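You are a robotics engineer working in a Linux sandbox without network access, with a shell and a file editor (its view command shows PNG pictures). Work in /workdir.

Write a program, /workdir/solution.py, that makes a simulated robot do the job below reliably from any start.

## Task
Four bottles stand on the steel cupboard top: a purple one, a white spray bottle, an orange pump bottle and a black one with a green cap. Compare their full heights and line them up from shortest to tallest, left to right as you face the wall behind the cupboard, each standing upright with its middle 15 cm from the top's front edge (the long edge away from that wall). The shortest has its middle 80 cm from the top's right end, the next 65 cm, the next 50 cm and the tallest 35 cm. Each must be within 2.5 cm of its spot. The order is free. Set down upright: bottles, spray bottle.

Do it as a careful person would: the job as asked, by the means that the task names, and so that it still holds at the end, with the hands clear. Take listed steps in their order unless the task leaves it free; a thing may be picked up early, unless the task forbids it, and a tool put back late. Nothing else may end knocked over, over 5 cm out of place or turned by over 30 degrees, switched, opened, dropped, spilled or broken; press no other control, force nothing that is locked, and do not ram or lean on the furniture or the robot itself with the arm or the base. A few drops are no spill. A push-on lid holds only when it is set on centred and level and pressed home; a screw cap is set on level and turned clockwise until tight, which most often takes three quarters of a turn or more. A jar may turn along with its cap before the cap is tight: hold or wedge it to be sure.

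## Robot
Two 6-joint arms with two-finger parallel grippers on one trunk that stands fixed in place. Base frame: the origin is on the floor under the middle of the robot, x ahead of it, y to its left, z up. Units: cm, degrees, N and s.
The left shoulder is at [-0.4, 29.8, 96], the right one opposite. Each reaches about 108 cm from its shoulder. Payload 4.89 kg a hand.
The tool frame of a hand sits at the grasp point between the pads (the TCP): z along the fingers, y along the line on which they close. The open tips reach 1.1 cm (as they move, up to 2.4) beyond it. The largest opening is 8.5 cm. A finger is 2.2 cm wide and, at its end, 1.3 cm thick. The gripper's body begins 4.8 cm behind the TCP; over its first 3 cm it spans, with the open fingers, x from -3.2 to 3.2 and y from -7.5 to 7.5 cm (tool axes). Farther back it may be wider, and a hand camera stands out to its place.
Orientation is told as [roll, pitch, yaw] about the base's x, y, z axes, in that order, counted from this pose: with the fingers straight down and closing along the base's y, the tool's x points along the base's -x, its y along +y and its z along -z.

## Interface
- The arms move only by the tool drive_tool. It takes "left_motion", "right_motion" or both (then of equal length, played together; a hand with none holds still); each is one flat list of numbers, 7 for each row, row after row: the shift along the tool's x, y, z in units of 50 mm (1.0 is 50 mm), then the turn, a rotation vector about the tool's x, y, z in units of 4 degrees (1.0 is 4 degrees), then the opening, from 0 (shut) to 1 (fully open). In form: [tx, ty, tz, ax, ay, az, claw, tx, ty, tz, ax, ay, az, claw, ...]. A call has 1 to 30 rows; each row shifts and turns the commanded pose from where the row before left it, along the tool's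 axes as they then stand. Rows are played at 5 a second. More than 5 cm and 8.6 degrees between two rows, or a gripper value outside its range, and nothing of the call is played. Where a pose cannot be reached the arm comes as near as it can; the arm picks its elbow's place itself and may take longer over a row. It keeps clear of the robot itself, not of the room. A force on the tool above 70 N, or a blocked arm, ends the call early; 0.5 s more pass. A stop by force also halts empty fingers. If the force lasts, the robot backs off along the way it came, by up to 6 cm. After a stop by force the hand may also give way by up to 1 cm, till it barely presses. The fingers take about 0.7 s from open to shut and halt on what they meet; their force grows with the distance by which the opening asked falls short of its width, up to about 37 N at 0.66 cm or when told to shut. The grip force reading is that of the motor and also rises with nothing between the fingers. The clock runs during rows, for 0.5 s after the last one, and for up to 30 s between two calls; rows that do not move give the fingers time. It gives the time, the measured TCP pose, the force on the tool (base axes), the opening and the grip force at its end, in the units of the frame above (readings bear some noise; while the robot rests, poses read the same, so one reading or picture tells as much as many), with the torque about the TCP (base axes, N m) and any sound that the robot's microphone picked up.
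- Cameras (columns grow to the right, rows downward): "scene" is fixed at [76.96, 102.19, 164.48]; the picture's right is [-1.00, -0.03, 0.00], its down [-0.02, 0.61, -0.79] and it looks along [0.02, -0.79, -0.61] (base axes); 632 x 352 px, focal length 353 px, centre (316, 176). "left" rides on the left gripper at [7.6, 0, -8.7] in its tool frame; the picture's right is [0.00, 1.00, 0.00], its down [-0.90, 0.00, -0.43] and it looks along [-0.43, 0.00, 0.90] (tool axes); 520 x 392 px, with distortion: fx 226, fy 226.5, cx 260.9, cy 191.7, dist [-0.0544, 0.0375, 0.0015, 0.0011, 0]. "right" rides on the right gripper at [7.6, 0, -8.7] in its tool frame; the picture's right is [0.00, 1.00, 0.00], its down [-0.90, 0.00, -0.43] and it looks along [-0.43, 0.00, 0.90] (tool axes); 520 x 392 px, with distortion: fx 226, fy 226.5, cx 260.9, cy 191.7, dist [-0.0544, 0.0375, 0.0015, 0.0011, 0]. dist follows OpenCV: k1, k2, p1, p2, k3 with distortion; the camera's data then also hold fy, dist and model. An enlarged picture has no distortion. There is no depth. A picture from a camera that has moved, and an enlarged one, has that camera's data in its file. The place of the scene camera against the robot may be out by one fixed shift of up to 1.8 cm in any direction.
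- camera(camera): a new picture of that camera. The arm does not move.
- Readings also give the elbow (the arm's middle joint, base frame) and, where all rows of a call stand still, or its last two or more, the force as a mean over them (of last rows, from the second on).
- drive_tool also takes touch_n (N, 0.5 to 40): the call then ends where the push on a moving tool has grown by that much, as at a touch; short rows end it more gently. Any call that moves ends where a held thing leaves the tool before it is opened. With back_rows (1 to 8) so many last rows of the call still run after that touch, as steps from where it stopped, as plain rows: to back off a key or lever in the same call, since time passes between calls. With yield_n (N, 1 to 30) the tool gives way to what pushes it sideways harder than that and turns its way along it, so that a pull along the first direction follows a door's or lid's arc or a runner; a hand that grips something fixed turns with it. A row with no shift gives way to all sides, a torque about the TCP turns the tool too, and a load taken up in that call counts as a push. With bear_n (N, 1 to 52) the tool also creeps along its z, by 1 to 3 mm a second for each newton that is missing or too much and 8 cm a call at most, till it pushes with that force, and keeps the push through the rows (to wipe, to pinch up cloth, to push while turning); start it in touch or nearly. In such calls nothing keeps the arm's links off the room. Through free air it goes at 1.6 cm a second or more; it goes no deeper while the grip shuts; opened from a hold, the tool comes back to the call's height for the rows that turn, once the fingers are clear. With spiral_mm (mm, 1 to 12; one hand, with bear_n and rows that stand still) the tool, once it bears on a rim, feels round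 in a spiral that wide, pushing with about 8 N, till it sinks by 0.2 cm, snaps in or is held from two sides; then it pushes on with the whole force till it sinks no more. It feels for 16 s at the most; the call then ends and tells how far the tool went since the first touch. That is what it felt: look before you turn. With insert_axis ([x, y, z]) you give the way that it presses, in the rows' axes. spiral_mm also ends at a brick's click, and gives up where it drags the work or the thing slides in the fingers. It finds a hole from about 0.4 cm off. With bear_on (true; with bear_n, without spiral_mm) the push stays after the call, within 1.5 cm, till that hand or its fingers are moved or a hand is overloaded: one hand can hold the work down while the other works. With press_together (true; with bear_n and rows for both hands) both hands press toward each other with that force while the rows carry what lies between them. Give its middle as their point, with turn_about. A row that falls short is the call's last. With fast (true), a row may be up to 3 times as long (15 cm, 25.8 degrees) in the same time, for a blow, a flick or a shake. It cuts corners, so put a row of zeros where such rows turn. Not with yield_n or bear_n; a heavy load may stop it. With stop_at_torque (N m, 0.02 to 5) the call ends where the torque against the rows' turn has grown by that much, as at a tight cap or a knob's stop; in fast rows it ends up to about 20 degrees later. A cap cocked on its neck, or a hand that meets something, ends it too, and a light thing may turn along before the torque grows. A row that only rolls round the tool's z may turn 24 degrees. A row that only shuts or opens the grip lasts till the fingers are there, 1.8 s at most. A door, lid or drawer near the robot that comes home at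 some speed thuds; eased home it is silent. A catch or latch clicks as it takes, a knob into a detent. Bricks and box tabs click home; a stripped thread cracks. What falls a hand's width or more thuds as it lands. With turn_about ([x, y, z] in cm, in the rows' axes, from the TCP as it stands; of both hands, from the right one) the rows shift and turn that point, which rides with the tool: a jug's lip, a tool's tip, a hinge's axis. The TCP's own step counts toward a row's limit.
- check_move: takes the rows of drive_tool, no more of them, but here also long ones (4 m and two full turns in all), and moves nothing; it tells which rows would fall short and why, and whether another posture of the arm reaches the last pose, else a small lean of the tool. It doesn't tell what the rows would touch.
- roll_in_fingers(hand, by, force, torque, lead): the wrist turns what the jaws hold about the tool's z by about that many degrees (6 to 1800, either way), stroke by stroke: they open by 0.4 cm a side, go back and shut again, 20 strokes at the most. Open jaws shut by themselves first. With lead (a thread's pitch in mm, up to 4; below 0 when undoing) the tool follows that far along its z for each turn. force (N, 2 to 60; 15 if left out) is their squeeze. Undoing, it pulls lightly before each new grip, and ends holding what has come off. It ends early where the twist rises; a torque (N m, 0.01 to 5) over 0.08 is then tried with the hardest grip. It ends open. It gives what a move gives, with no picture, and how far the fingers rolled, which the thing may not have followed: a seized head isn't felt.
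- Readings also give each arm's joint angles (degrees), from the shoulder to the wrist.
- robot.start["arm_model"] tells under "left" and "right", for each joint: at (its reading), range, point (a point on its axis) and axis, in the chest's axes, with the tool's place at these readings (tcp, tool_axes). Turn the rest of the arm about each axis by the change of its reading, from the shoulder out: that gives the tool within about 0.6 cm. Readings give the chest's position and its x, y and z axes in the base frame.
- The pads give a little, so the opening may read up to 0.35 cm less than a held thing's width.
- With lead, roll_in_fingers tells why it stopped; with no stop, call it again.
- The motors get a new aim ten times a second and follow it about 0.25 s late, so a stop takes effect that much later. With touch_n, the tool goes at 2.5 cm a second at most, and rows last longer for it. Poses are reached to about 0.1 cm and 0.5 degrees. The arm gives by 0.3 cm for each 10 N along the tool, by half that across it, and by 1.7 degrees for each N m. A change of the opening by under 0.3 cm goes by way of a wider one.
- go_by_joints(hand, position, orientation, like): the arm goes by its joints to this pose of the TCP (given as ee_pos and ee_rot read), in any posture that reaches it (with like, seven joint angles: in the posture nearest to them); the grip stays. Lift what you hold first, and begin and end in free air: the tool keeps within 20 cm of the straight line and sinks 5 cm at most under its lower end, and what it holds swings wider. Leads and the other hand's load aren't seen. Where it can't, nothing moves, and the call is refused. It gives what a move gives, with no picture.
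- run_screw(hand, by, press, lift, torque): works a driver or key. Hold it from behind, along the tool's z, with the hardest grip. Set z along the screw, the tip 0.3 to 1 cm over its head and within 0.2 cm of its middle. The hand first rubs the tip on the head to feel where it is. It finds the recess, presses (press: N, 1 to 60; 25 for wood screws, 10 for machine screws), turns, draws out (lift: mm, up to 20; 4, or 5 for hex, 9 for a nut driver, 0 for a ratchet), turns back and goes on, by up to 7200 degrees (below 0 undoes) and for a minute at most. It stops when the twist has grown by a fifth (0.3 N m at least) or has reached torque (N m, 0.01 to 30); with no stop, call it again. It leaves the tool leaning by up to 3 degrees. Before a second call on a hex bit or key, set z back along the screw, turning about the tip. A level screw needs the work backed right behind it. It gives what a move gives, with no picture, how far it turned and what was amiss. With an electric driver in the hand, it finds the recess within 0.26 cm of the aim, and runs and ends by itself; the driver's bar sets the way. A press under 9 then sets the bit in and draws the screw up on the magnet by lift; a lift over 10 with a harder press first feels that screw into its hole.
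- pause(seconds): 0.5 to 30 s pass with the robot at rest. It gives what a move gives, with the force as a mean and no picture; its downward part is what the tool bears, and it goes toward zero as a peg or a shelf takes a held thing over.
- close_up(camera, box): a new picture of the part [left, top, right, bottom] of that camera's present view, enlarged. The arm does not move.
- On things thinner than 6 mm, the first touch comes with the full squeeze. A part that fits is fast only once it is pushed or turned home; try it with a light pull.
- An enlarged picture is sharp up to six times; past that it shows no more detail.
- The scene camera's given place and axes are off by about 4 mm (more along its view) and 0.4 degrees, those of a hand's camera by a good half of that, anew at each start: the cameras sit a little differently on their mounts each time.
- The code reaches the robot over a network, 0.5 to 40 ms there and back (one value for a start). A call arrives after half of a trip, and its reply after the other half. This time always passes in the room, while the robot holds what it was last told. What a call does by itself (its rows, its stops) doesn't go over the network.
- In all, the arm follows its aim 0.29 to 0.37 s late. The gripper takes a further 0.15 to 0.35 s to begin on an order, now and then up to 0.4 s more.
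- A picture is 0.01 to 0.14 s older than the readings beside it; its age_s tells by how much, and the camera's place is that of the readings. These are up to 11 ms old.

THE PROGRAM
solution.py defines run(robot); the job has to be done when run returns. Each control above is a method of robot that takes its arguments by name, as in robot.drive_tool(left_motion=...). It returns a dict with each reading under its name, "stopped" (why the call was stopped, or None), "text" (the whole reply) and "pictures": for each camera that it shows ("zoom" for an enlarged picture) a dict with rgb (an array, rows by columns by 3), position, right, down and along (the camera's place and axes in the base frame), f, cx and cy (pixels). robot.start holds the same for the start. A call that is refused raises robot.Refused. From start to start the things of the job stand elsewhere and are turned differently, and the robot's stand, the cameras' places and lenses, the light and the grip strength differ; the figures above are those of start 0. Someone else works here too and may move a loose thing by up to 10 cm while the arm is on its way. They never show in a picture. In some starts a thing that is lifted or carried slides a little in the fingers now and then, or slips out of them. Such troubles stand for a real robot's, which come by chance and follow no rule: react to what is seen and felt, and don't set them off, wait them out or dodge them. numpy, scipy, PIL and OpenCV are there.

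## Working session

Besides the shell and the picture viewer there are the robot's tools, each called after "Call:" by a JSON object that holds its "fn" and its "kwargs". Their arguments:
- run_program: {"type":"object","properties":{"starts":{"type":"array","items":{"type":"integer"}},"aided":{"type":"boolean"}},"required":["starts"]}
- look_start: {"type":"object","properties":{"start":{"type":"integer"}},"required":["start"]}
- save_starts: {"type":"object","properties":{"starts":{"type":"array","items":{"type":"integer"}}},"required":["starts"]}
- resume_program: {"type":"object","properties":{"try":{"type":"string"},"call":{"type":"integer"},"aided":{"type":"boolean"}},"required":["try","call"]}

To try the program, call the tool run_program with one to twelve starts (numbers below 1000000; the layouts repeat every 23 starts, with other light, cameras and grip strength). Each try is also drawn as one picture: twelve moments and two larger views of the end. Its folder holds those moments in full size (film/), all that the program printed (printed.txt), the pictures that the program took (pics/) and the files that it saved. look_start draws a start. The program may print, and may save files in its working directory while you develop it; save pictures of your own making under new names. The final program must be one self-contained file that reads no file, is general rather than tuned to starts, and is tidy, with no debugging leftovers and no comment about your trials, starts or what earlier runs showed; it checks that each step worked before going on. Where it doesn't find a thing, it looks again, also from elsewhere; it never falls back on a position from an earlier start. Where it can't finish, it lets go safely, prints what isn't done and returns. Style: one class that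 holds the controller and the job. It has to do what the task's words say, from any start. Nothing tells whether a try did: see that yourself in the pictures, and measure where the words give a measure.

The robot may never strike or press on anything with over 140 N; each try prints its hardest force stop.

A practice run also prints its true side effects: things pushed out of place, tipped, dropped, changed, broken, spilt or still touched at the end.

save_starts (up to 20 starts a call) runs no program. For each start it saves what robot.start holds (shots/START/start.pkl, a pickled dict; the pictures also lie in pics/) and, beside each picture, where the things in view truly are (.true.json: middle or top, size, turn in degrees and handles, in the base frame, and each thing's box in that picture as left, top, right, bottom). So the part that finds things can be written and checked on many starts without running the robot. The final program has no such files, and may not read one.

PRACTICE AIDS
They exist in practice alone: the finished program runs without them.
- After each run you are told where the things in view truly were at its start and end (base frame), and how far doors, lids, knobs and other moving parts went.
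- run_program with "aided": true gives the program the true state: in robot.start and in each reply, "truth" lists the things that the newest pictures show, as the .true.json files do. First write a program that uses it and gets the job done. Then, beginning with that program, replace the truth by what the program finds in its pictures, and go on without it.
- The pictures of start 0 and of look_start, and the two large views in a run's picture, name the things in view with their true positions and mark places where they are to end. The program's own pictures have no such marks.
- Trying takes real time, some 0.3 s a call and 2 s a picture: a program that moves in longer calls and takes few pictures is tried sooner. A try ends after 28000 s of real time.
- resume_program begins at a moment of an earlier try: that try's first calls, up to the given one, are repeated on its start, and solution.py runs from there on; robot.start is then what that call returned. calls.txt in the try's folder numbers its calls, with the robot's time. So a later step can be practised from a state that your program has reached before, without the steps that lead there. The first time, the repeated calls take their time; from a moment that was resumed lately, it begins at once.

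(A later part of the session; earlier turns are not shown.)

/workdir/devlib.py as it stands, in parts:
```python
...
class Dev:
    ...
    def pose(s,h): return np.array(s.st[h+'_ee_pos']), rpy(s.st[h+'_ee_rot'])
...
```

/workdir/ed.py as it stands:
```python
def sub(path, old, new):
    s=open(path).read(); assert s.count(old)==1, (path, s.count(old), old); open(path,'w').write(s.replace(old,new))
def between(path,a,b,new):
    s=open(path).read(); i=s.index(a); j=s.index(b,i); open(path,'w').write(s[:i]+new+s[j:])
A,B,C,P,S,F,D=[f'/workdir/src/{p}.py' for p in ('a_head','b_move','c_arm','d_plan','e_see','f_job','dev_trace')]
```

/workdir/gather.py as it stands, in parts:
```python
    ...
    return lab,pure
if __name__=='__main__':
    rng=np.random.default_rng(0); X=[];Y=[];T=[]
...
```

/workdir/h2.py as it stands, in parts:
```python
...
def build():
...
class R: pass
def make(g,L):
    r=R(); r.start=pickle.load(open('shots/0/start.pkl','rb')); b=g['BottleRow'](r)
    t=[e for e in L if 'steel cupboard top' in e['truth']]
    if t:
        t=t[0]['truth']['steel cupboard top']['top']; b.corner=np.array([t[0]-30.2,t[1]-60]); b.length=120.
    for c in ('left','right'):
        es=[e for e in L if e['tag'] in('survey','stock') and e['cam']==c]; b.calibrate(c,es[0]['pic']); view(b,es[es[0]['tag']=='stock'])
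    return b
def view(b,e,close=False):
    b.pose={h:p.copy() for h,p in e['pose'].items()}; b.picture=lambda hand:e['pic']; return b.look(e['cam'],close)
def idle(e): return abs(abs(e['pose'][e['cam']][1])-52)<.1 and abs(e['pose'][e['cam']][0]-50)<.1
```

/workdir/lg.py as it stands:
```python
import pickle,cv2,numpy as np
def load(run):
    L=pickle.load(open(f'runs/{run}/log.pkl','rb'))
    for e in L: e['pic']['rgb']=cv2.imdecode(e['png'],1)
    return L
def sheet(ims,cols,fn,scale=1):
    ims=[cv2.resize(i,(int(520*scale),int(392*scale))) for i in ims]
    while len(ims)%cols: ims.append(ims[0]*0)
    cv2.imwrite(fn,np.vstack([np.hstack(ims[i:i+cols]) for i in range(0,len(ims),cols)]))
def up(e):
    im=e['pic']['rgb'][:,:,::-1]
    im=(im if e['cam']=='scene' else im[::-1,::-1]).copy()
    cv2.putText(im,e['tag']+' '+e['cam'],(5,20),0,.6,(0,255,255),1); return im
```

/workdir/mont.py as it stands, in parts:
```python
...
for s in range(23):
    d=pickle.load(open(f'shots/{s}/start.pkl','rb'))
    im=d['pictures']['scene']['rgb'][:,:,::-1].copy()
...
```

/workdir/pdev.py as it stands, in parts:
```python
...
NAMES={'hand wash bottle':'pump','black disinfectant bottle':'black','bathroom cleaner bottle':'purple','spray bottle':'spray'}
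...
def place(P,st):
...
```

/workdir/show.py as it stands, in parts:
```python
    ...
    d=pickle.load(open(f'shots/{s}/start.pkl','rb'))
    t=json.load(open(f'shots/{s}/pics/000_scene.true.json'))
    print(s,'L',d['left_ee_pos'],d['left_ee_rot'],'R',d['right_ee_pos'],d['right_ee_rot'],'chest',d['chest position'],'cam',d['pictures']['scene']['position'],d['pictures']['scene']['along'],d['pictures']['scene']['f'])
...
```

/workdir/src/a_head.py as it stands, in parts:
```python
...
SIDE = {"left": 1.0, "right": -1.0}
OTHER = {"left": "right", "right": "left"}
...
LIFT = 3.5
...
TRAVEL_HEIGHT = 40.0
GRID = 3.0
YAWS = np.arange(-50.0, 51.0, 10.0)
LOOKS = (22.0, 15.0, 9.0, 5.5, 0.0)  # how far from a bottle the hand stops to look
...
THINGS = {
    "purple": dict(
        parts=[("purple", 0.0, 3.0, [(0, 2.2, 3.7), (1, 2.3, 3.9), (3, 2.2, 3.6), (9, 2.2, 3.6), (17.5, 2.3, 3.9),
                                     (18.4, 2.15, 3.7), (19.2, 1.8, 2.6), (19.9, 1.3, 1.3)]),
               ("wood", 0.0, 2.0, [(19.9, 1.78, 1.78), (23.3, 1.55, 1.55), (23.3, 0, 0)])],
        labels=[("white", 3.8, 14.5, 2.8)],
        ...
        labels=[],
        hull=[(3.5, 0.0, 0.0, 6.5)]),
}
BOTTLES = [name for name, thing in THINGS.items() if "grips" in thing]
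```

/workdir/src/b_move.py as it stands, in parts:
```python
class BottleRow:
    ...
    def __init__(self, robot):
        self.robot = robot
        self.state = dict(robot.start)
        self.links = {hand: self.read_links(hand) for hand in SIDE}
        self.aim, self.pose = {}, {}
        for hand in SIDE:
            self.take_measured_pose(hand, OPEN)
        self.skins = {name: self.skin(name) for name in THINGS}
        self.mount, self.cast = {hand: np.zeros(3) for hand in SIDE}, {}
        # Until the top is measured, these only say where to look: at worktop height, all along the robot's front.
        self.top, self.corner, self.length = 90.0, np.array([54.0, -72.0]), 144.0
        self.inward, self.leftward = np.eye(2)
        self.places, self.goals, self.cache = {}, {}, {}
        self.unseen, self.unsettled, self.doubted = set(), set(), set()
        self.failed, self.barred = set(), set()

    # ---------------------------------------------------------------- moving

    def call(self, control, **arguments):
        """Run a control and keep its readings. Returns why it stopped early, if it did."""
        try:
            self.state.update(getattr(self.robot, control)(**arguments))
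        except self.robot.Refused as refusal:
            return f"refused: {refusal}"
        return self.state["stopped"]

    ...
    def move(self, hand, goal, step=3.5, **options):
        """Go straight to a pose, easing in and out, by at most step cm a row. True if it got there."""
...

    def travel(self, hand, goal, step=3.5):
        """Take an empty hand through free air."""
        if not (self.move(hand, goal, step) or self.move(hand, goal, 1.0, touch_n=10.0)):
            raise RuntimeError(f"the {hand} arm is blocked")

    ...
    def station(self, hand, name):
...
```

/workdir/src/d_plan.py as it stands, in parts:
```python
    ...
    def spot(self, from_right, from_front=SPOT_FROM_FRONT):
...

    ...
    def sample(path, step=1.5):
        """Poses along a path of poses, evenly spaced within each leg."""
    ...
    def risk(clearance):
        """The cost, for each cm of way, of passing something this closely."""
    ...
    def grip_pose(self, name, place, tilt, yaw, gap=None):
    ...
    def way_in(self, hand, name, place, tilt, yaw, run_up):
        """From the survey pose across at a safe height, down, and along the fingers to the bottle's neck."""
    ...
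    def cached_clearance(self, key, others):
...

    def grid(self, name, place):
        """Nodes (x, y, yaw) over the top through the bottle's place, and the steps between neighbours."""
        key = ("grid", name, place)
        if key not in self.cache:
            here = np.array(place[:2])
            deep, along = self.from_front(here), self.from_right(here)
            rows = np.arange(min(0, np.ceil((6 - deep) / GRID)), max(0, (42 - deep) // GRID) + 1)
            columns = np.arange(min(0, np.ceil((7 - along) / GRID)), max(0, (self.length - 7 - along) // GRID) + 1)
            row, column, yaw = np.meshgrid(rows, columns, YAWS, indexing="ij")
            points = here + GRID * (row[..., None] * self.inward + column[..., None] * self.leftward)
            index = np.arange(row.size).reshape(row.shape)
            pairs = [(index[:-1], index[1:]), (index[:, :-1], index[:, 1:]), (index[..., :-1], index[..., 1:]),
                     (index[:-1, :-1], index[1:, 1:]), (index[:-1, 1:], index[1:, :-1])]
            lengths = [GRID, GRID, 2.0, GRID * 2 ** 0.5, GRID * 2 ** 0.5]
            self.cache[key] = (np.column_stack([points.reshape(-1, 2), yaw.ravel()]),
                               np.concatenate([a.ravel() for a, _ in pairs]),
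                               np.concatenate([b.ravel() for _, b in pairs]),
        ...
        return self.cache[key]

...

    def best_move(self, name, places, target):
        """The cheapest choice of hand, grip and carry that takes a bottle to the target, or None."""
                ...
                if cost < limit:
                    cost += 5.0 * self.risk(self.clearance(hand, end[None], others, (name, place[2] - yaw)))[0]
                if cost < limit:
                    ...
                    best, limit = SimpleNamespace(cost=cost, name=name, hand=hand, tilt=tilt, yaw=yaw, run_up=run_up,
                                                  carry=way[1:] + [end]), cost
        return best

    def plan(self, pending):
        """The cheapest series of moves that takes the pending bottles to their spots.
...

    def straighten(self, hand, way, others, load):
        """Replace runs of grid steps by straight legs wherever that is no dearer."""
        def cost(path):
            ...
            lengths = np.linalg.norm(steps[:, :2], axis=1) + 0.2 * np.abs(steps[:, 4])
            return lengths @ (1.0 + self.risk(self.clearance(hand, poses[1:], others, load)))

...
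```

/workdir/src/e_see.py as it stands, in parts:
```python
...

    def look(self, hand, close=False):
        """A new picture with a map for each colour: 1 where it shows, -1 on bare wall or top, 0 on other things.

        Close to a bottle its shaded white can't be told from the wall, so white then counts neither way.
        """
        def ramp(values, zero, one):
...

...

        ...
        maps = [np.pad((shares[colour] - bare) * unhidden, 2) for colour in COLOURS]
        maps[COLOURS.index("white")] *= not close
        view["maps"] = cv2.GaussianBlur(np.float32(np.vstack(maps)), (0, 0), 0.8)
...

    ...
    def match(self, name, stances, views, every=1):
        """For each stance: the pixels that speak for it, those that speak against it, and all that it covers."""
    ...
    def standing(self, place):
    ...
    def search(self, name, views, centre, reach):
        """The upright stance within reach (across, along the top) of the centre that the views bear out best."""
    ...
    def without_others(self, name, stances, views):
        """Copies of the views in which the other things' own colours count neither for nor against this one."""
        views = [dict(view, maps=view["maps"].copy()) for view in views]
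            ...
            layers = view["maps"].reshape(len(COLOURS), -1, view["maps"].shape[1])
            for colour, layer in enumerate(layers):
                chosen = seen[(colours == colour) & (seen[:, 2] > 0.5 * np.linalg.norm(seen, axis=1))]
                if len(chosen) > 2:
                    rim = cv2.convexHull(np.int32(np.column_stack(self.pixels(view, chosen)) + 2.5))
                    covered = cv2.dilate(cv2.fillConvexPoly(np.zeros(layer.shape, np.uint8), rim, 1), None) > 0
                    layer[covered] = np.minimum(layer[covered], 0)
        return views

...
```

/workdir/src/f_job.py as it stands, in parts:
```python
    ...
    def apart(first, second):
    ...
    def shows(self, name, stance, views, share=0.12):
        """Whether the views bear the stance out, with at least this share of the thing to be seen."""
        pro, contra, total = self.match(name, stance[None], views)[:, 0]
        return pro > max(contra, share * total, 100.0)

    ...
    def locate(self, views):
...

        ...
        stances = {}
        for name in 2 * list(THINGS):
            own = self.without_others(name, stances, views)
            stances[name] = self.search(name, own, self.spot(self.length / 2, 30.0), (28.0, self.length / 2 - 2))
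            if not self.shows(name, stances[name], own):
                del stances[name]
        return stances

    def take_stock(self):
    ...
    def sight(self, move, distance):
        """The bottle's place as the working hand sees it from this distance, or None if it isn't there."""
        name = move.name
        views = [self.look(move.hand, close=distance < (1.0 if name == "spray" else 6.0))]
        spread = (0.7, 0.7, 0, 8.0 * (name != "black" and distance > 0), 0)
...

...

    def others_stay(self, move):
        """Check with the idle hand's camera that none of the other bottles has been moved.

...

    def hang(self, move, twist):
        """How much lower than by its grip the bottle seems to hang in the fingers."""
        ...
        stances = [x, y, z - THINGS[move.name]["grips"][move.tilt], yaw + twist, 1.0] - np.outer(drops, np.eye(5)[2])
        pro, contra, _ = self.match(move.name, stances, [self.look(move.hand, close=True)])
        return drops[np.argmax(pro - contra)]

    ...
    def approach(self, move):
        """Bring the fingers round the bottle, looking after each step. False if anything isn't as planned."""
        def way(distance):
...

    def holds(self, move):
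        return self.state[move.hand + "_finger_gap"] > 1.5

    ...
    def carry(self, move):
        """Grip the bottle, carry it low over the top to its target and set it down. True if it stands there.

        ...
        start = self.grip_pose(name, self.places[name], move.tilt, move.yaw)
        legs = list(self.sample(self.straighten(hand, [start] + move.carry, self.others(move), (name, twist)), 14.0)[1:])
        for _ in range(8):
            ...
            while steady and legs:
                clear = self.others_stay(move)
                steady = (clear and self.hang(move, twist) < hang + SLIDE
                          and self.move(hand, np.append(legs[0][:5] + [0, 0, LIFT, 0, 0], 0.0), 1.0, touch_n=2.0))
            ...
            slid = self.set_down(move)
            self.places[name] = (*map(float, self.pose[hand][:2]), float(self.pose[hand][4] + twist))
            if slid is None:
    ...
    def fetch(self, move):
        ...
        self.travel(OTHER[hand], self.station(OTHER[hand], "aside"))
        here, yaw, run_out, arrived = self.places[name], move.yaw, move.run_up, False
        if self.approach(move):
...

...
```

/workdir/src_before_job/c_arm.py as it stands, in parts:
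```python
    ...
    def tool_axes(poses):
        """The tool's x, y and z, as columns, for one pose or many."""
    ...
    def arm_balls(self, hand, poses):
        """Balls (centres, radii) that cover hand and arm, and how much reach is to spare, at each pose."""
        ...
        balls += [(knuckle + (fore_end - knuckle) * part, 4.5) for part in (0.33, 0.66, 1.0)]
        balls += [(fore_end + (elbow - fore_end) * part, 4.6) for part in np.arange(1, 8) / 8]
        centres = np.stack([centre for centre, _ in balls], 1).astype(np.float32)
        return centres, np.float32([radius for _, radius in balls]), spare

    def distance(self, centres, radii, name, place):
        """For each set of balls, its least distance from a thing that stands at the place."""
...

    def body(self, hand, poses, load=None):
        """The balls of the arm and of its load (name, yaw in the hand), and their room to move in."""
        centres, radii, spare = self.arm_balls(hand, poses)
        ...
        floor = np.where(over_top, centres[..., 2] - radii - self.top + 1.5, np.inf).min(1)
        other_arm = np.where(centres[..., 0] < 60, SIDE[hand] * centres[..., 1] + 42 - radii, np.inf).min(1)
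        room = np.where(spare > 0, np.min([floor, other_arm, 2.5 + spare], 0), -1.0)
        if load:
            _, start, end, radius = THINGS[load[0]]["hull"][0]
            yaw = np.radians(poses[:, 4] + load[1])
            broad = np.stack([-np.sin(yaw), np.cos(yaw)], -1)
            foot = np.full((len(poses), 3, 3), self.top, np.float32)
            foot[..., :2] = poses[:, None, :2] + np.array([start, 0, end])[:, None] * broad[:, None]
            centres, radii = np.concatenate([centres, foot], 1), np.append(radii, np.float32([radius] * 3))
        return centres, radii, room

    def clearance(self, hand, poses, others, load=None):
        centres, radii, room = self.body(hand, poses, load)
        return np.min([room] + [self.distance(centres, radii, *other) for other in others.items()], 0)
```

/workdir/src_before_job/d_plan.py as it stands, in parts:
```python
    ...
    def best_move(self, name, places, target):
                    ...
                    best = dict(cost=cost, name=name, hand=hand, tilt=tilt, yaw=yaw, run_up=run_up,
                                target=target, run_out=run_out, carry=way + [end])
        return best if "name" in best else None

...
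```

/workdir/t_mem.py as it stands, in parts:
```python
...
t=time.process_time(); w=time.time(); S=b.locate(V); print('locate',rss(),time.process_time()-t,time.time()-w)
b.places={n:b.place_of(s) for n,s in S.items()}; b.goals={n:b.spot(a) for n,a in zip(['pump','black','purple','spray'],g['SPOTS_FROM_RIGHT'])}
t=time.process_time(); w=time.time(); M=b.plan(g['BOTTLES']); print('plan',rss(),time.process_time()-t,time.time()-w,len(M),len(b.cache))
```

View /workdir/v/a.png

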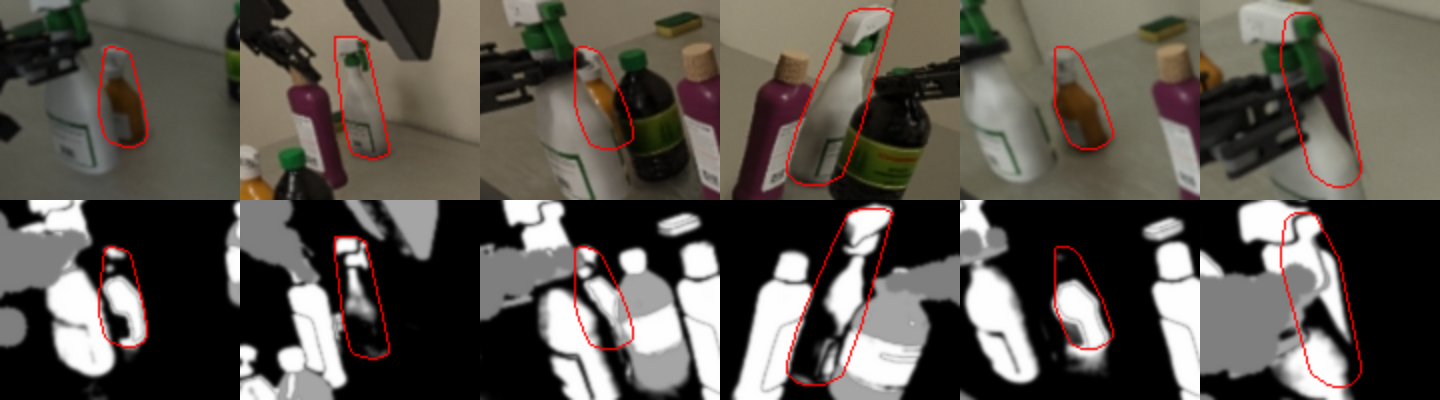

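```bash
cd /workdir && python3 - <<'E'
from ed import *
# seeing
sub(S,'def look(self, hand, close=False):','def look(self, hand, white=True):')
sub(S,'''        Close to a bottle its shaded white can't be told from the wall, so white then counts neither way.
''','''        Shaded white is hard to tell from the wall, so white can be left out; it then counts neither way.
''')
sub(S,'*= not close','*= white')
sub(S,'''the other things' own colours count neither for nor against this one."""''','''what the other things explain counts neither for nor against this one."""''')
sub(S,'''            for colour, layer in enumerate(layers):
''','''            for colour in np.unique(colours):
''')
sub(S,'''np.zeros(layer.shape, np.uint8), rim, 1), None) > 0
                    layer[covered] = np.minimum(layer[covered], 0)
''','''np.zeros(layers.shape[1:], np.uint8), rim, 1), None) > 0
                    layers[:, covered] = np.maximum(layers[:, covered], 0)
                    layers[colour, covered] = 0
''')
sub(F,'close=distance < (1.0 if name == "spray" else 6.0))','white=distance > (1.0 if name == "spray" else 6.0))')
sub(F,'close=True','white=False')
between(F,'    def others_stay(','    def hang','''    def others_stay(self, move, lift=0.0):
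        """Check with the idle hand's camera that none of the other bottles has been moved.

        The next survey settles any doubt, so each place is doubted only once.
        """
        views = [self.look(OTHER[move.hand], white=False)]
        stances = {name: self.standing(place) for name, place in self.places.items()}
        stances[move.name][2] += lift
        for name in BOTTLES:
            if name != move.name and self.places[name] not in self.doubted:
                own = self.without_others(name, stances, views)
                pro, contra, _ = self.match(name, stances[name][None], own)[:, 0]
                if contra > max(pro, 20.0):
                    stance = self.search(name, own, stances[name], (12.0, 12.0))
                    if self.apart(stance, stances[name]) > 3.0 and self.shows(name, stance, own, 0.0):
                        self.doubted.add(self.places[name])
                        print(f"The {name} bottle seems to have been moved.")
                        return False
        return True

''')
sub(F,'pro > max(contra, share * total, 100.0)','pro > max(contra, share * total, 50.0)')
sub(F,'''        for name in 2 * list(THINGS):
            own = self.without_others(name, stances, views)
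            stances[name] = self.search(name, own, self.spot(self.length / 2, 30.0), (28.0, self.length / 2 - 2))
''','''        for name in 2 * list(THINGS):
            own = self.without_others(name, stances, views)
            if name in stances:
                stances[name] = self.search(name, own, stances[name], (12.0, 12.0))
            else:
                stances[name] = self.search(name, own, self.spot(self.length / 2, 30.0), (28.0, self.length / 2 - 2))
''')
# arm
sub(C,'''        balls += [(fore_end + (elbow - fore_end) * part, 4.6) for part in np.arange(1, 8) / 8]
''','''        balls += [(fore_end + (elbow - fore_end) * part, 4.6) for part in np.arange(1, 8) / 8]
        balls += [(elbow + (links["shoulder"] - elbow) * part - links["offset"] * outward, 7.5) for part in (0.3, 0.0)]
''')
sub(C,'''        other_arm = np.where(centres[..., 0] < 60, SIDE[hand] * centres[..., 1] + 42 - radii, np.inf).min(1)
        room = np.where(spare > 0, np.min([floor, other_arm, 2.5 + spare], 0), -1.0)
        if load:
            _, start, end, radius = THINGS[load[0]]["hull"][0]
            yaw = np.radians(poses[:, 4] + load[1])
            broad = np.stack([-np.sin(yaw), np.cos(yaw)], -1)
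            foot = np.full((len(poses), 3, 3), self.top, np.float32)
            foot[..., :2] = poses[:, None, :2] + np.array([start, 0, end])[:, None] * broad[:, None]
            centres, radii = np.concatenate([centres, foot], 1), np.append(radii, np.float32([radius] * 3))
        return centres, radii, room

    def clearance(self, hand, poses, others, load=None):
        centres, radii, room = self.body(hand, poses, load)
        return np.min([room] + [self.distance(centres, radii, *other) for other in others.items()], 0)
''','''        idle_hand = np.where(centres[..., 0] < 60, SIDE[hand] * centres[..., 1] + 42 - radii, np.inf).min(1)
        idle_arm = (np.linalg.norm(centres[:, :, None] - self.idle_upper_arm[hand], axis=-1).min(2) - radii).min(1) - 12
        return centres, radii, np.where(spare > 0, np.min([floor, idle_hand, idle_arm, 2.5 + spare], 0), -1.0)

    def clearance(self, hand, poses, others):
        centres, radii, room = self.body(hand, poses)
        return np.min([room] + [self.distance(centres, radii, *other) for other in others.items()], 0)

    def load_clearance(self, name, twist, poses, others):
        """How far a carried bottle, turned by twist against the hand, keeps from the other things."""
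        _, start, end, radius = THINGS[name]["hull"][0]
        yaw = np.radians(poses[:, 4] + twist)
        broad = np.stack([-np.sin(yaw), np.cos(yaw)], -1)
        foot = np.full((len(poses), 3, 3), self.top, np.float32)
        foot[..., :2] = poses[:, None, :2] + np.array([start, 0, end])[:, None] * broad[:, None]
        return np.min([self.distance(foot, radius, *other) for other in others.items()], 0)
''')
sub(C,'''    def body(self, hand, poses, load=None):
        """The balls of the arm and of its load (name, yaw in the hand), and their room to move in."""''','''    def body(self, hand, poses):
        """The arm's balls, and the room that the top, the idle arm and its own reach leave them."""''')
sub(B,'''        self.places, self.goals, self.cache''','''        self.idle_upper_arm = {OTHER[hand]: self.arm_balls(hand, self.station(hand, "aside")[None])[0][0, -2:]
                               for hand in SIDE}
        self.places, self.goals, self.cache''')
# planning
between(P,'    def grid(','    def best_move','''    def grid(self):
        """Nodes (x, y, yaw) all over the top, and the steps (from, to, length) between neighbours."""
        if "grid" not in self.cache:
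            deep, along, yaw = np.meshgrid(np.arange(6, 52, GRID), np.arange(8, self.length - 7, GRID), YAWS, indexing="ij")
            points = self.corner + deep[..., None] * self.inward + along[..., None] * self.leftward
            index = np.arange(yaw.size).reshape(yaw.shape)
            pairs = [(index[:-1], index[1:]), (index[:, :-1], index[:, 1:]), (index[..., :-1], index[..., 1:]),
                     (index[:-1, :-1], index[1:, 1:]), (index[:-1, 1:], index[1:, :-1])]
            lengths = [GRID, GRID, 2.0, GRID * 2 ** 0.5, GRID * 2 ** 0.5]
            self.cache["grid"] = (np.column_stack([points.reshape(-1, 2), yaw.ravel()]),
                                  np.concatenate([a.ravel() for a, _ in pairs]),
                                  np.concatenate([b.ravel() for _, b in pairs]),
                                  np.concatenate([np.full(a.size, n) for (a, _), n in zip(pairs, lengths)]))
        return self.cache["grid"]

    def carry_ways(self, hand, name, place, tilt, yaw, others):
        """The cheapest low carry from the bottle's place to every node: (poses, costs, predecessors)."""
        nodes, a, b, lengths = self.grid()
        poses = np.tile(self.grip_pose(name, place, tilt, yaw), (len(nodes), 1))
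        poses[:, [0, 1, 4]] = nodes
        key = ("carry", hand, name, tilt)
        if key not in self.cache:
            self.cache[key] = self.body(hand, poses)
        clearance = np.minimum(self.cached_clearance(key, others), self.load_clearance(name, place[2] - yaw, poses, others))
        rate = 1.0 + self.risk(clearance)
        graph = sparse.csr_matrix((lengths * (rate[a] + rate[b]) / 2, (a, b)), (len(nodes), len(nodes)))
        away = np.linalg.norm(nodes - [place[0], place[1], yaw], axis=1)
        first = min(np.argsort(away)[:4], key=lambda node: away[node] * rate[node])
        return (poses, *dijkstra(graph, directed=False, indices=first, return_predecessors=True))

    def carry_clearance(self, hand, name, twist, poses, others):
        return np.minimum(self.clearance(hand, poses, others), self.load_clearance(name, twist, poses, others))

''')
sub(P,'self.risk(self.clearance(hand, end[None], others, (name, place[2] - yaw)))[0]','self.risk(self.carry_clearance(hand, name, place[2] - yaw, end[None], others))[0]')
sub(P,'carry=way[1:] + [end]','carry=way + [end]')
sub(P,'''        self.cache = {}
''','')
sub(P,'def straighten(self, hand, way, others, load):','def straighten(self, hand, name, twist, way, others):')
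sub(P,'self.clearance(hand, poses[1:], others, load)','self.carry_clearance(hand, name, twist, poses[1:], others)')
s=open(P).read().rstrip()+'''

    def way_out(self, hand, name):
        """The safest way from a bottle back along the fingers and up: (how far back, standoff, pose above it)."""
        start, survey = self.pose[hand], self.station(hand, "survey")
        others, ways = {other: at for other, at in self.places.items() if other != name}, []
        for back, height in itertools.product(LOOKS, (TRAVEL_HEIGHT, TRAVEL_HEIGHT - 7.0, 0.0)):
            standoff = start - back * np.append(self.tool_axes(start)[:, 2], np.zeros(3))
            above = np.array([*standoff[:2], max(standoff[2], self.top + height), *standoff[3:]])
            cost = (self.risk(self.clearance(hand, self.sample([start, standoff]), others)).sum()
                    + self.risk(self.clearance(hand, self.sample([standoff, above, survey]), self.places)).sum())
            ways.append((cost - 0.5 * back - 0.1 * height, back, standoff, above))
        return min(ways, key=lambda way: way[0])[1:]

'''
open(P,'w').write(s)
sub(F,'self.straighten(hand, [start] + move.carry, self.others(move), (name, twist))','self.straighten(hand, name, twist, [start] + move.carry, self.others(move))')
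sub(F,'''                clear = self.others_stay(move)
''','''                self.places[name] = self.held_place(hand, twist)
                clear = self.others_stay(move, LIFT)
''')
sub(F,'''self.places[name] = (*map(float, self.pose[hand][:2]), float(self.pose[hand][4] + twist))''','self.places[name] = self.held_place(hand, twist)')
sub(F,'''    def holds(self''','''    def held_place(self, hand, twist):
        x, y, _, _, yaw, _ = map(float, self.pose[hand])
        return x, y, yaw + twist

    def holds(self''')
between(F,'        here, yaw, run_out, arrived','\n    # ------','''        arrived = self.approach(move) and self.carry(move)
        back, standoff, above = self.way_out(hand, name)
        if self.move(hand, standoff, 1.5) or self.move(hand, standoff, 1.0, touch_n=10.0):
            if arrived and back:
                self.places[name] = self.sight(move, back) or self.places[name]
        self.move(hand, above)
        self.travel(hand, self.station(hand, "survey"))
        if not arrived and name not in self.unsettled:
            grip = (name, hand, move.tilt, move.yaw)
            (self.barred if grip in self.failed else self.failed).add(grip)
''')
sub(B,'def travel(self, hand, goal, step=3.5):','def travel(self, hand, goal):')
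sub(B,'self.move(hand, goal, step) or','self.move(hand, goal) or')
E
cat > t_arm.py <<'E'
from h2 import *
g=build(); r=R(); r.start=pickle.load(open('shots/0/start.pkl','rb')); b=g['BottleRow'](r); print(b.idle_upper_arm)
for p in ([51.3,-20,129.5,3,0,8.5],[51.3,-20,126,3,0,8.5],[47.5,-21.4,124.7,3,-10,6.4],[47.4,-21.2,108,3,-10,6.4],[52.4,-21.2,130,3,-10,6.4],[47,-25,130,3,0,6.4],[46,22,130,48,0,8.5]):
    c,r_,room=b.body('left',np.array([p],float)); D=np.linalg.norm(c[0][:,None]-b.idle_upper_arm['left'],axis=-1)-r_[:,None]; print(p,D.min(),np.unravel_index(D.argmin(),D.shape),room)
E
python3 t_arm.py; OMP_NUM_THREADS=1 python3 t_mem.py; sed -i 's/def view(b,e,close=False)/def view(b,e,white=True)/; s/b.look(e\[.cam.\],close)/b.look(e["cam"],white)/' h2.py
```

```text
{'right': array([[ 10.76,  25.9 , 124.  ],
       [  8.18,  22.42, 135.99]], dtype=float32), 'left': array([[ 10.76, -25.9 , 124.  ],
       [  8.18, -22.42, 135.99]], dtype=float32)}
[51.3, -20, 129.5, 3, 0, 8.5] 12.082439 (np.int64(16), np.int64(0)) [0.08]
[51.3, -20, 126, 3, 0, 8.5] 10.957432 (np.int64(16), np.int64(0)) [-1.04]
[47.5, -21.4, 124.7, 3, -10, 6.4] 9.557894 (np.int64(16), np.int64(0)) [-2.44]
[47.4, -21.2, 108, 3, -10, 6.4] 15.6990795 (np.int64(16), np.int64(0)) [3.7]
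[52.4, -21.2, 130, 3, -10, 6.4] 14.93681 (np.int64(16), np.int64(1)) [2.94]
[47, -25, 130, 3, 0, 6.4] 7.2225733 (np.int64(18), np.int64(0)) [-1.]
[46, 22, 130, 48, 0, 8.5] 43.97096 (np.int64(18), np.int64(1)) [11.02]
base 165 {'purple': 2617, 'black': 2507, 'spray': 3529, 'pump': 1761, 'sponge': 828}
views 165 0.1939471639999999Traceback (most recent call last):
  File "/workdir/t_mem.py", line 8, in <module>
    t=time.process_time(); w=time.time(); S=b.locate(V); print('locate',rss(),time.process_time()-t,time.time()-w)
                                            ~~~~~~~~^^^
  File "sol", line 734, in locate
  File "sol", line 659, in without_others
IndexError: only integers, slices (`:`), ellipsis (`...`), numpy.newaxis (`None`) and integer or boolean arrays are valid indices
```

```bash
cd /workdir && python3 - <<'E'
from ed import *
sub(S,'np.unique(colours):','np.unique(colours).astype(int):')
sub(C,'''        idle_arm = (np.linalg.norm(centres[:, :, None] - self.idle_upper_arm[hand], axis=-1).min(2) - radii).min(1) - 12
''','''        idle_arm = np.min([(np.linalg.norm(centres - at, axis=-1) - radii).min(1) for at in self.idle_upper_arm[hand]], 0) - 13
''')
E
OMP_NUM_THREADS=1 python3 t_mem.py
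cat > plantest.py <<'E'
from h2 import *
import json,resource
g=build(); BOTTLES=g['BOTTLES']
def mk(s):
    r=R(); r.start=pickle.load(open(f'shots/{s}/start.pkl','rb')); p=g['BottleRow'](r)
    T={t['name']:t for t in json.load(open(f'shots/{s}/pics/000_scene.true.json'))['things']}
    top=T['steel cupboard top']['top']; p.corner=np.array([top[0]-30.2,top[1]-60]); p.length=120.
    p.places={NAMES[n]:(t['centre'][0],t['centre'][1],0.) for n,t in T.items() if n in NAMES}; p.places['sponge']=p.spot(108,52)
    p.goals={n:p.spot(a) for n,a in zip(['pump','black','purple','spray'],g['SPOTS_FROM_RIGHT'])}
    return p
def report(p,tag):
    t=time.time(); moves=p.plan(BOTTLES); t=time.time()-t
    places=dict(p.places); out=[]; worst=9
    for m in moves:
        n=m.name; others={k:v for k,v in places.items() if k!=n}; tw=places[n][2]-m.yaw; target=(*m.carry[-1][:2],0.)
        path=p.straighten(m.hand,n,tw,[p.grip_pose(n,places[n],m.tilt,m.yaw)]+m.carry,others)
        c1=p.clearance(m.hand,p.sample(p.way_in(m.hand,n,places[n],m.tilt,m.yaw,m.run_up)),others).min()
        c2=p.carry_clearance(m.hand,n,tw,p.sample(path),others).min()
        L=sum(np.linalg.norm((b-a)[:2]) for a,b in zip(path,path[1:])); places[n]=target
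        p.places=places; p.pose[m.hand]=p.way_in(m.hand,n,target,m.tilt,path[-1][4],0)[3]; back,so,ab=p.way_out(m.hand,n)
        c3=min(p.clearance(m.hand,p.sample([p.pose[m.hand],so]),others).min(),p.clearance(m.hand,p.sample([so,ab,p.station(m.hand,'survey')]),places).min())
        worst=min(worst,c1,c2,c3)
        out.append(f"{n[:3]}{'' if p.apart(target,p.goals[n])<.1 else '*'} {m.hand[0]}{m.tilt} y{m.yaw:.0f}>{path[-1][4]:.0f} r{m.run_up:.0f}/{back:.0f} L{L:.0f} c{min(c1,c2,c3):.1f}")
    ok=all(p.apart(places[n],p.goals[n])<.1 for n in BOTTLES)
    print(tag,'OK' if ok else 'FAIL',f'{t:.0f}s w{worst:.1f} |','|'.join(out),flush=True)
if __name__=='__main__':
    for s in range(int(sys.argv[1]),23,2): report(mk(s),s)
    print(resource.getrusage(resource.RUSAGE_SELF).ru_maxrss//1024)
E
(OMP_NUM_THREADS=1 python3 plantest.py 0 > /tmp/a.txt 2>&1 & OMP_NUM_THREADS=1 python3 plantest.py 1 > /tmp/b.txt 2>&1; wait); cat /tmp/a.txt /tmp/b.txt
```

```text
base 165 {'purple': 2617, 'black': 2507, 'spray': 3529, 'pump': 1761, 'sponge': 828}
views 165 0.252329708
locate 222 14.786117474 14.068670749664307
plan 222 8.607158818000002 8.615663051605225 5 8824
0 OK 6s w0.0 | pum l38 y0>0 r22/22 L37 c3.8|spr r3 y-10>-10 r22/22 L38 c3.4|pur l32 y0>0 r22/22 L68 c0.0|bla r58 y-20>-20 r22/22 L62 c3.2
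2 OK 8s w1.9 | pum r38 y30>30 r22/22 L84 c2.1|spr r3 y0>0 r22/15 L37 c3.5|bla l58 y-50>-50 r22/22 L29 c1.9|pur l58 y0>0 r22/22 L46 c3.4
4 OK 5s w2.4 | spr l3 y-10>-10 r22/22 L55 c3.2|pum l38 y-10>-10 r22/22 L31 c3.6|pur l32 y0>0 r22/22 L40 c2.8|bla r20 y40>20 r22/22 L93 c2.4
6 OK 7s w2.4 | spr r3 y10>10 r22/15 L10 c3.0|pum l38 y0>0 r22/22 L29 c3.1|pur l45 y0>0 r22/22 L32 c3.1|bla r32 y0>0 r22/22 L66 c2.4
8 OK 6s w2.4 | pum l38 y0>0 r22/22 L21 c3.8|bla l32 y0>0 r22/22 L31 c3.1|pur l32 y0>0 r22/22 L79 c3.0|spr l3 y-20>-20 r22/22 L99 c2.4
10 OK 4s w2.4 | spr r3 y0>0 r22/22 L20 c3.5|pur l32 y0>0 r22/22 L50 c4.1|pum r38 y10>10 r22/15 L102 c3.2|bla r32 y0>0 r22/22 L84 c2.4
12 OK 5s w2.4 | pum l38 y0>0 r22/22 L31 c3.8|bla r32 y0>0 r22/22 L43 c4.9|pur l58 y0>0 r22/22 L47 c3.4|spr l3 y-30>-20 r22/22 L108 c2.4
14 OK 5s w2.4 | spr r3 y0>0 r22/22 L31 c3.5|pur l32 y0>0 r22/22 L33 c4.1|bla r32 y0>0 r22/22 L66 c2.4|pum r38 y0>10 r22/15 L94 c2.7
16 OK 4s w1.7 | bla r32 y0>0 r22/22 L28 c2.3|pum r38 y0>0 r22/22 L53 c2.7|spr l3 y-10>-10 r22/15 L91 c1.7|pur l45 y0>0 r22/22 L59 c3.8
18 OK 8s w1.8 | spr l3 y-10>-10 r22/22 L43 c3.2|pur l32 y0>0 r22/22 L40 c4.1|pum l38 y-20>-20 r22/22 L40 c3.8|bla r32 y10>10 r22/22 L54 c1.8
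20 OK 10s w2.4 | bla r58 y0>0 r22/22 L33 c2.8|spr l3 y-20>-20 r22/22 L69 c2.4|pum r38 y10>10 r22/22 L47 c2.5|pur l45 y0>0 r22/22 L53 c3.7
22 OK 7s w1.3 | bla r32 y0>0 r22/22 L40 c10.0|pur l32 y0>0 r22/22 L49 c2.7|spr l22 y-10>-10 r22/22 L94 c1.3|pum l38 y-30>-30 r22/22 L30 c3.2
165
1 OK 4s w2.4 | pum l38 y0>0 r22/22 L37 c3.8|bla r32 y0>0 r22/22 L46 c4.9|spr l3 y-30>-30 r22/22 L103 c2.4|pur l32 y-10>-10 r22/22 L54 c2.5
3 OK 14s w2.7 | bla r32 y0>0 r22/22 L34 c8.6|pum r38 y0>0 r22/22 L62 c2.7|pur* r32 y10>10 r22/22 L51 c3.1|spr r3 y10>0 r22/15 L40 c3.5|pur r32 y0>0 r22/22 L45 c3.4
5 OK 5s w2.7 | pur l32 y0>0 r22/22 L36 c8.4|pum r38 y10>10 r22/22 L52 c3.7|spr r3 y10>10 r22/15 L14 c3.1|bla r58 y0>0 r22/22 L52 c2.7
7 FAIL 39s w2.4 | bla l32 y0>0 r22/22 L27 c4.3|pum r38 y10>10 r22/15 L54 c2.4|spr l3 y-30>-30 r9/22 L116 c2.4
9 OK 11s w2.0 | bla r32 y0>0 r22/22 L34 c4.9|pur l32 y0>0 r22/22 L47 c3.0|spr* l3 y-30>-20 r22/22 L25 c2.0|pum r38 y10>10 r22/22 L79 c2.4|spr l3 y0>0 r22/15 L84 c2.4
11 OK 9s w2.4 | pum r38 y10>10 r22/22 L58 c3.4|spr r3 y-10>-10 r22/22 L34 c3.5|pur l45 y0>0 r22/22 L43 c3.7|bla r32 y0>0 r22/22 L70 c2.4
13 OK 6s w2.4 | pum l38 y0>0 r22/22 L15 c3.8|pur l32 y0>0 r22/22 L38 c4.5|bla r58 y0>0 r22/22 L55 c3.2|spr l3 y-20>-20 r22/22 L105 c2.4
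15 OK 5s w2.4 | spr r3 y0>0 r22/22 L11 c3.5|pum r38 y30>30 r22/22 L85 c3.0|bla r20 y50>50 r22/22 L88 c2.4|pur l45 y0>0 r22/22 L49 c3.4
17 OK 22s w2.4 | pum l38 y-30>-30 r22/22 L33 c3.0|bla* r32 y0>0 r22/22 L14 c3.5|spr l3 y-20>-20 r22/22 L25 c3.6|pur l32 y0>0 r15/22 L57 c2.9|bla r32 y0>0 r22/22 L59 c2.4
19 OK 7s w-1.0 | pum l38 y0>0 r22/22 L48 c3.8|spr r3 y10>10 r22/15 L40 c-1.0|pur l32 y0>0 r22/22 L52 c3.0|bla r32 y0>0 r22/22 L69 c2.4
21 OK 9s w1.0 | pum l38 y0>0 r22/22 L10 c3.8|bla r32 y0>0 r22/22 L29 c4.9|pur l58 y0>0 r22/22 L50 c3.4|spr l3 y-30>-20 r22/22 L109 c1.0
229
```

```bash
cd /workdir && cat > t_p2.py <<'E'
from plantest import *
p=mk(7); print({k:np.round(v,1).tolist() for k,v in p.places.items()},p.corner); del p.places['sponge']; report(p,7)
p=mk(7)
for n in BOTTLES:
    m=p.best_move(n,p.places,p.goals[n]); print(n,m and (round(m.cost),m.hand,m.tilt,m.yaw,m.run_up))
p=mk(19); print({k:np.round(v,1).tolist() for k,v in p.places.items()},p.corner); moves=p.plan(BOTTLES); m=moves[1]; places=dict(p.places); places['pump']=p.goals['pump']; n='spray'
others={k:v for k,v in places.items() if k!=n}; tw=-m.yaw
path=p.straighten(m.hand,n,tw,[p.grip_pose(n,places[n],m.tilt,m.yaw)]+m.carry,others); print(np.array(path)); print(p.carry_clearance(m.hand,n,tw,p.sample(path),others)); print(np.array(m.carry)[:4])
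print(p.clearance(m.hand,p.sample(p.way_in(m.hand,n,places[n],m.tilt,m.yaw,m.run_up)),others))
E
OMP_NUM_THREADS=1 python3 t_p2.py; grep -h 'STOCK' runs/014_start7/printed.txt | cut -c150-
```

```text
{'pump': [82.3, 2.5, 0.0], 'black': [73.9, -12.0, 0.0], 'purple': [108.7, 51.0, 0.0], 'spray': [107.9, 18.5, 0.0], 'sponge': [106.0, 58.0, 0.0]} [ 54. -50.]
7 OK 8s w2.4 | bla l32 y0>0 r22/22 L27 c4.3|pum r38 y10>10 r22/15 L54 c2.4|spr l3 y-30>-30 r9/22 L116 c2.4|pur l32 y10>10 r22/22 L69 c2.9
purple None
black (29, 'left', 32, np.float64(0.0), 22.0)
spray None
pump (36, 'left', 38, np.float64(-10.0), 22.0)
{'pump': [74.2, -22.9, 0.0], 'black': [88.0, -42.1, 0.0], 'purple': [107.9, 30.2, 0.0], 'spray': [93.2, 15.0, 0.0], 'sponge': [111.0, 53.0, 0.0]} [ 59. -55.]
[[ 93.2  15.  108.8   3.   10.    2.8]
 [ 74.  -20.  108.8   3.   10.    2.8]]
[-1.    3.88  4.58  4.58  4.58  4.58  4.58  4.58  4.58  4.58  4.58  4.58  4.58  4.58  4.58  4.58  4.58  4.58  4.58  4.58  4.58  7.07  7.07  7.07  7.07 10.51 10.51 10.51]
[[ 92.   13.  108.8   3.   10.    2.8]
 [ 92.   10.  108.8   3.   10.    2.8]
 [ 92.    7.  108.8   3.   10.    2.8]
 [ 92.    4.  108.8   3.   10.    2.8]]
[11.01 12.3  13.6  14.92 16.24 16.36 16.2  16.04 15.88 15.71 15.55 15.4  15.25 15.1  14.96 14.83 14.71 14.6  14.5  14.41 14.33 14.26 14.2  14.16 14.13 14.11 14.1  14.1
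 14.11 14.11 14.11 14.11 14.11 14.11 14.11 13.3  12.02 10.76  9.55  8.39  7.3   6.31  5.48  4.85  4.32  4.04  3.43  2.78  2.41  2.36  2.02  1.91  2.14  2.68  3.47  3.71
  3.63  3.56  2.59]
acke(-0.1 -0.2 0)', 'spraye(-0.5 -0.1 -2)', 'pumpe(-0.2 -0.2 -1)', 'sponge[ 104.8   63.9 -174.8]']
```

```bash
cd /workdir && python3 - <<'E'
from ed import *
sub(C,'self.top, np.float32)\n        foot','self.top + LIFT + radius, np.float32)\n        foot')
sub(A,'hull=[(3.5, 0.0, 0.0, 6.5)]','hull=[(3.0, 0.0, 0.0, 6.5)]')
sub(C,'2.5 + spare','1.5 + spare')
E
cat > t_idle3.py <<'E'
from h2 import *
from types import SimpleNamespace as NS
import io,contextlib,collections
g=build(); rng=np.random.default_rng(0); k=0; D=collections.defaultdict(list)
for r in sys.argv[1:]:
    L=load(r); b=make(g,L)
    for i,e in enumerate(L):
        if not idle(e) or e['tag']=='survey' or (e['tag'][:2]=='in' and i%3): continue
        tgt=e['tag'].partition(':')[2]; hand=g['OTHER'][e['cam']]; b.places=dict(e['places']); lift=0
        if e['tag'][:5]=='carry': b.places[tgt]=(*e['pose'][hand][:2],b.places[tgt][2]); lift=3.5
        b.pose={h:p.copy() for h,p in e['pose'].items()}; b.picture=lambda hand:e["pic"]; k+=1; b.doubted=set()
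        if not b.others_stay(NS(name=tgt,hand=hand),lift): print(r,i,e['tag'])
        if i%2==0:
            n=rng.choice([n for n in g['BOTTLES'] if n!=tgt]); a=rng.uniform(0,6.3); d=rng.uniform(5,10); p=b.places[n]; b.places[n]=(p[0]+d*np.cos(a),p[1]+d*np.sin(a),p[2])
            with contextlib.redirect_stdout(io.StringIO()): D[str(n)].append(not b.others_stay(NS(name=tgt,hand=hand),lift))
print(k,{n:(len(v),round(float(np.mean(v)),2)) for n,v in D.items()})
E
(OMP_NUM_THREADS=1 python3 t_idle3.py 013_start{0,3,5,16,19} 014_start4 > /tmp/a.txt 2>&1 & OMP_NUM_THREADS=1 python3 t_idle3.py 014_start{6,8,9,10,13,14} > /tmp/b.txt 2>&1; wait); cat /tmp/a.txt /tmp/b.txt
```

```text
The black bottle seems to have been moved.
013_start19 39 in:spray
185 {'spray': (18, 0.67), 'black': (20, 0.9), 'pump': (25, 0.92), 'purple': (18, 0.83)}
183 {'pump': (28, 0.79), 'black': (28, 0.89), 'spray': (16, 0.88), 'purple': (23, 0.83)}
```

```bash
cd /workdir && (OMP_NUM_THREADS=1 python3 t_loc.py 008_start16 011_start{13,2,5,7,11,12} 013_start{1,3,16} > /tmp/a.txt 2>&1 & OMP_NUM_THREADS=1 python3 t_loc.py 014_start{4,6,8,9,10,13,14} 013_start{0,5,19} > /tmp/b.txt 2>&1; wait); cat /tmp/a.txt /tmp/b.txt; grep -c 'locate 6' runs/014*/printed.txt | tr '\n' ' '
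```

```text
008_start16 4 purple [103.   36.2  90.    0.    0. ] [-1.11 -0.53] -7 [0.2  0.01]
013_start1 18 purple [109.5  26.1  90.    0.    0. ] [ 0.09 -0.34] -26 [0.15 0.01]
6.035405874252319
purple 50 [ -1.11  -0.6  -26.37   0.15   0.01] [0.39 0.15 1.51 0.87 0.04]
black 50 [-0.59 -0.58  0.    0.25  0.01] [0.42 0.66 0.   0.48 0.11]
spray 50 [-1.18 -0.22 -5.69  0.49  0.03] [-0.07  0.3  19.1   0.8   0.1 ]
pump 50 [-0.64 -0.38 -5.92  0.33  0.03] [0.17 0.11 4.34 0.73 0.08]
014_start13 25 spray [103.3  27.7  90.    0.    0. ] [-1.22  0.17] -5 [0.74 0.06]
014_start13 46 spray [103.3  27.7  90.    0.    0. ] [-1.25  0.18] -5 [0.74 0.06]
4.9287919998168945
purple 46 [-0.61 -0.32 -4.54  0.52  0.01] [0.26 0.13 1.87 0.87 0.06]
black 46 [-0.77 -0.58  0.    0.19  0.01] [0.68 0.26 0.   0.47 0.08]
spray 46 [-1.25 -0.19 -5.26  0.49  0.02] [-0.16  0.3  17.45  0.81  0.1 ]
pump 46 [ -0.68  -0.3  -10.41   0.27   0.03] [0.   0.11 6.36 0.75 0.1 ]
runs/014_start1/printed.txt:1 runs/014_start10/printed.txt:1 runs/014_start11/printed.txt:1 runs/014_start12/printed.txt:1 runs/014_start13/printed.txt:1 runs/014_start14/printed.txt:2 runs/014_start2/printed.txt:1 runs/014_start4/printed.txt:1 runs/014_start6/printed.txt:1 runs/014_start7/printed.txt:1 runs/014_start8/printed.txt:1 runs/014_start9/printed.txt:3 
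```

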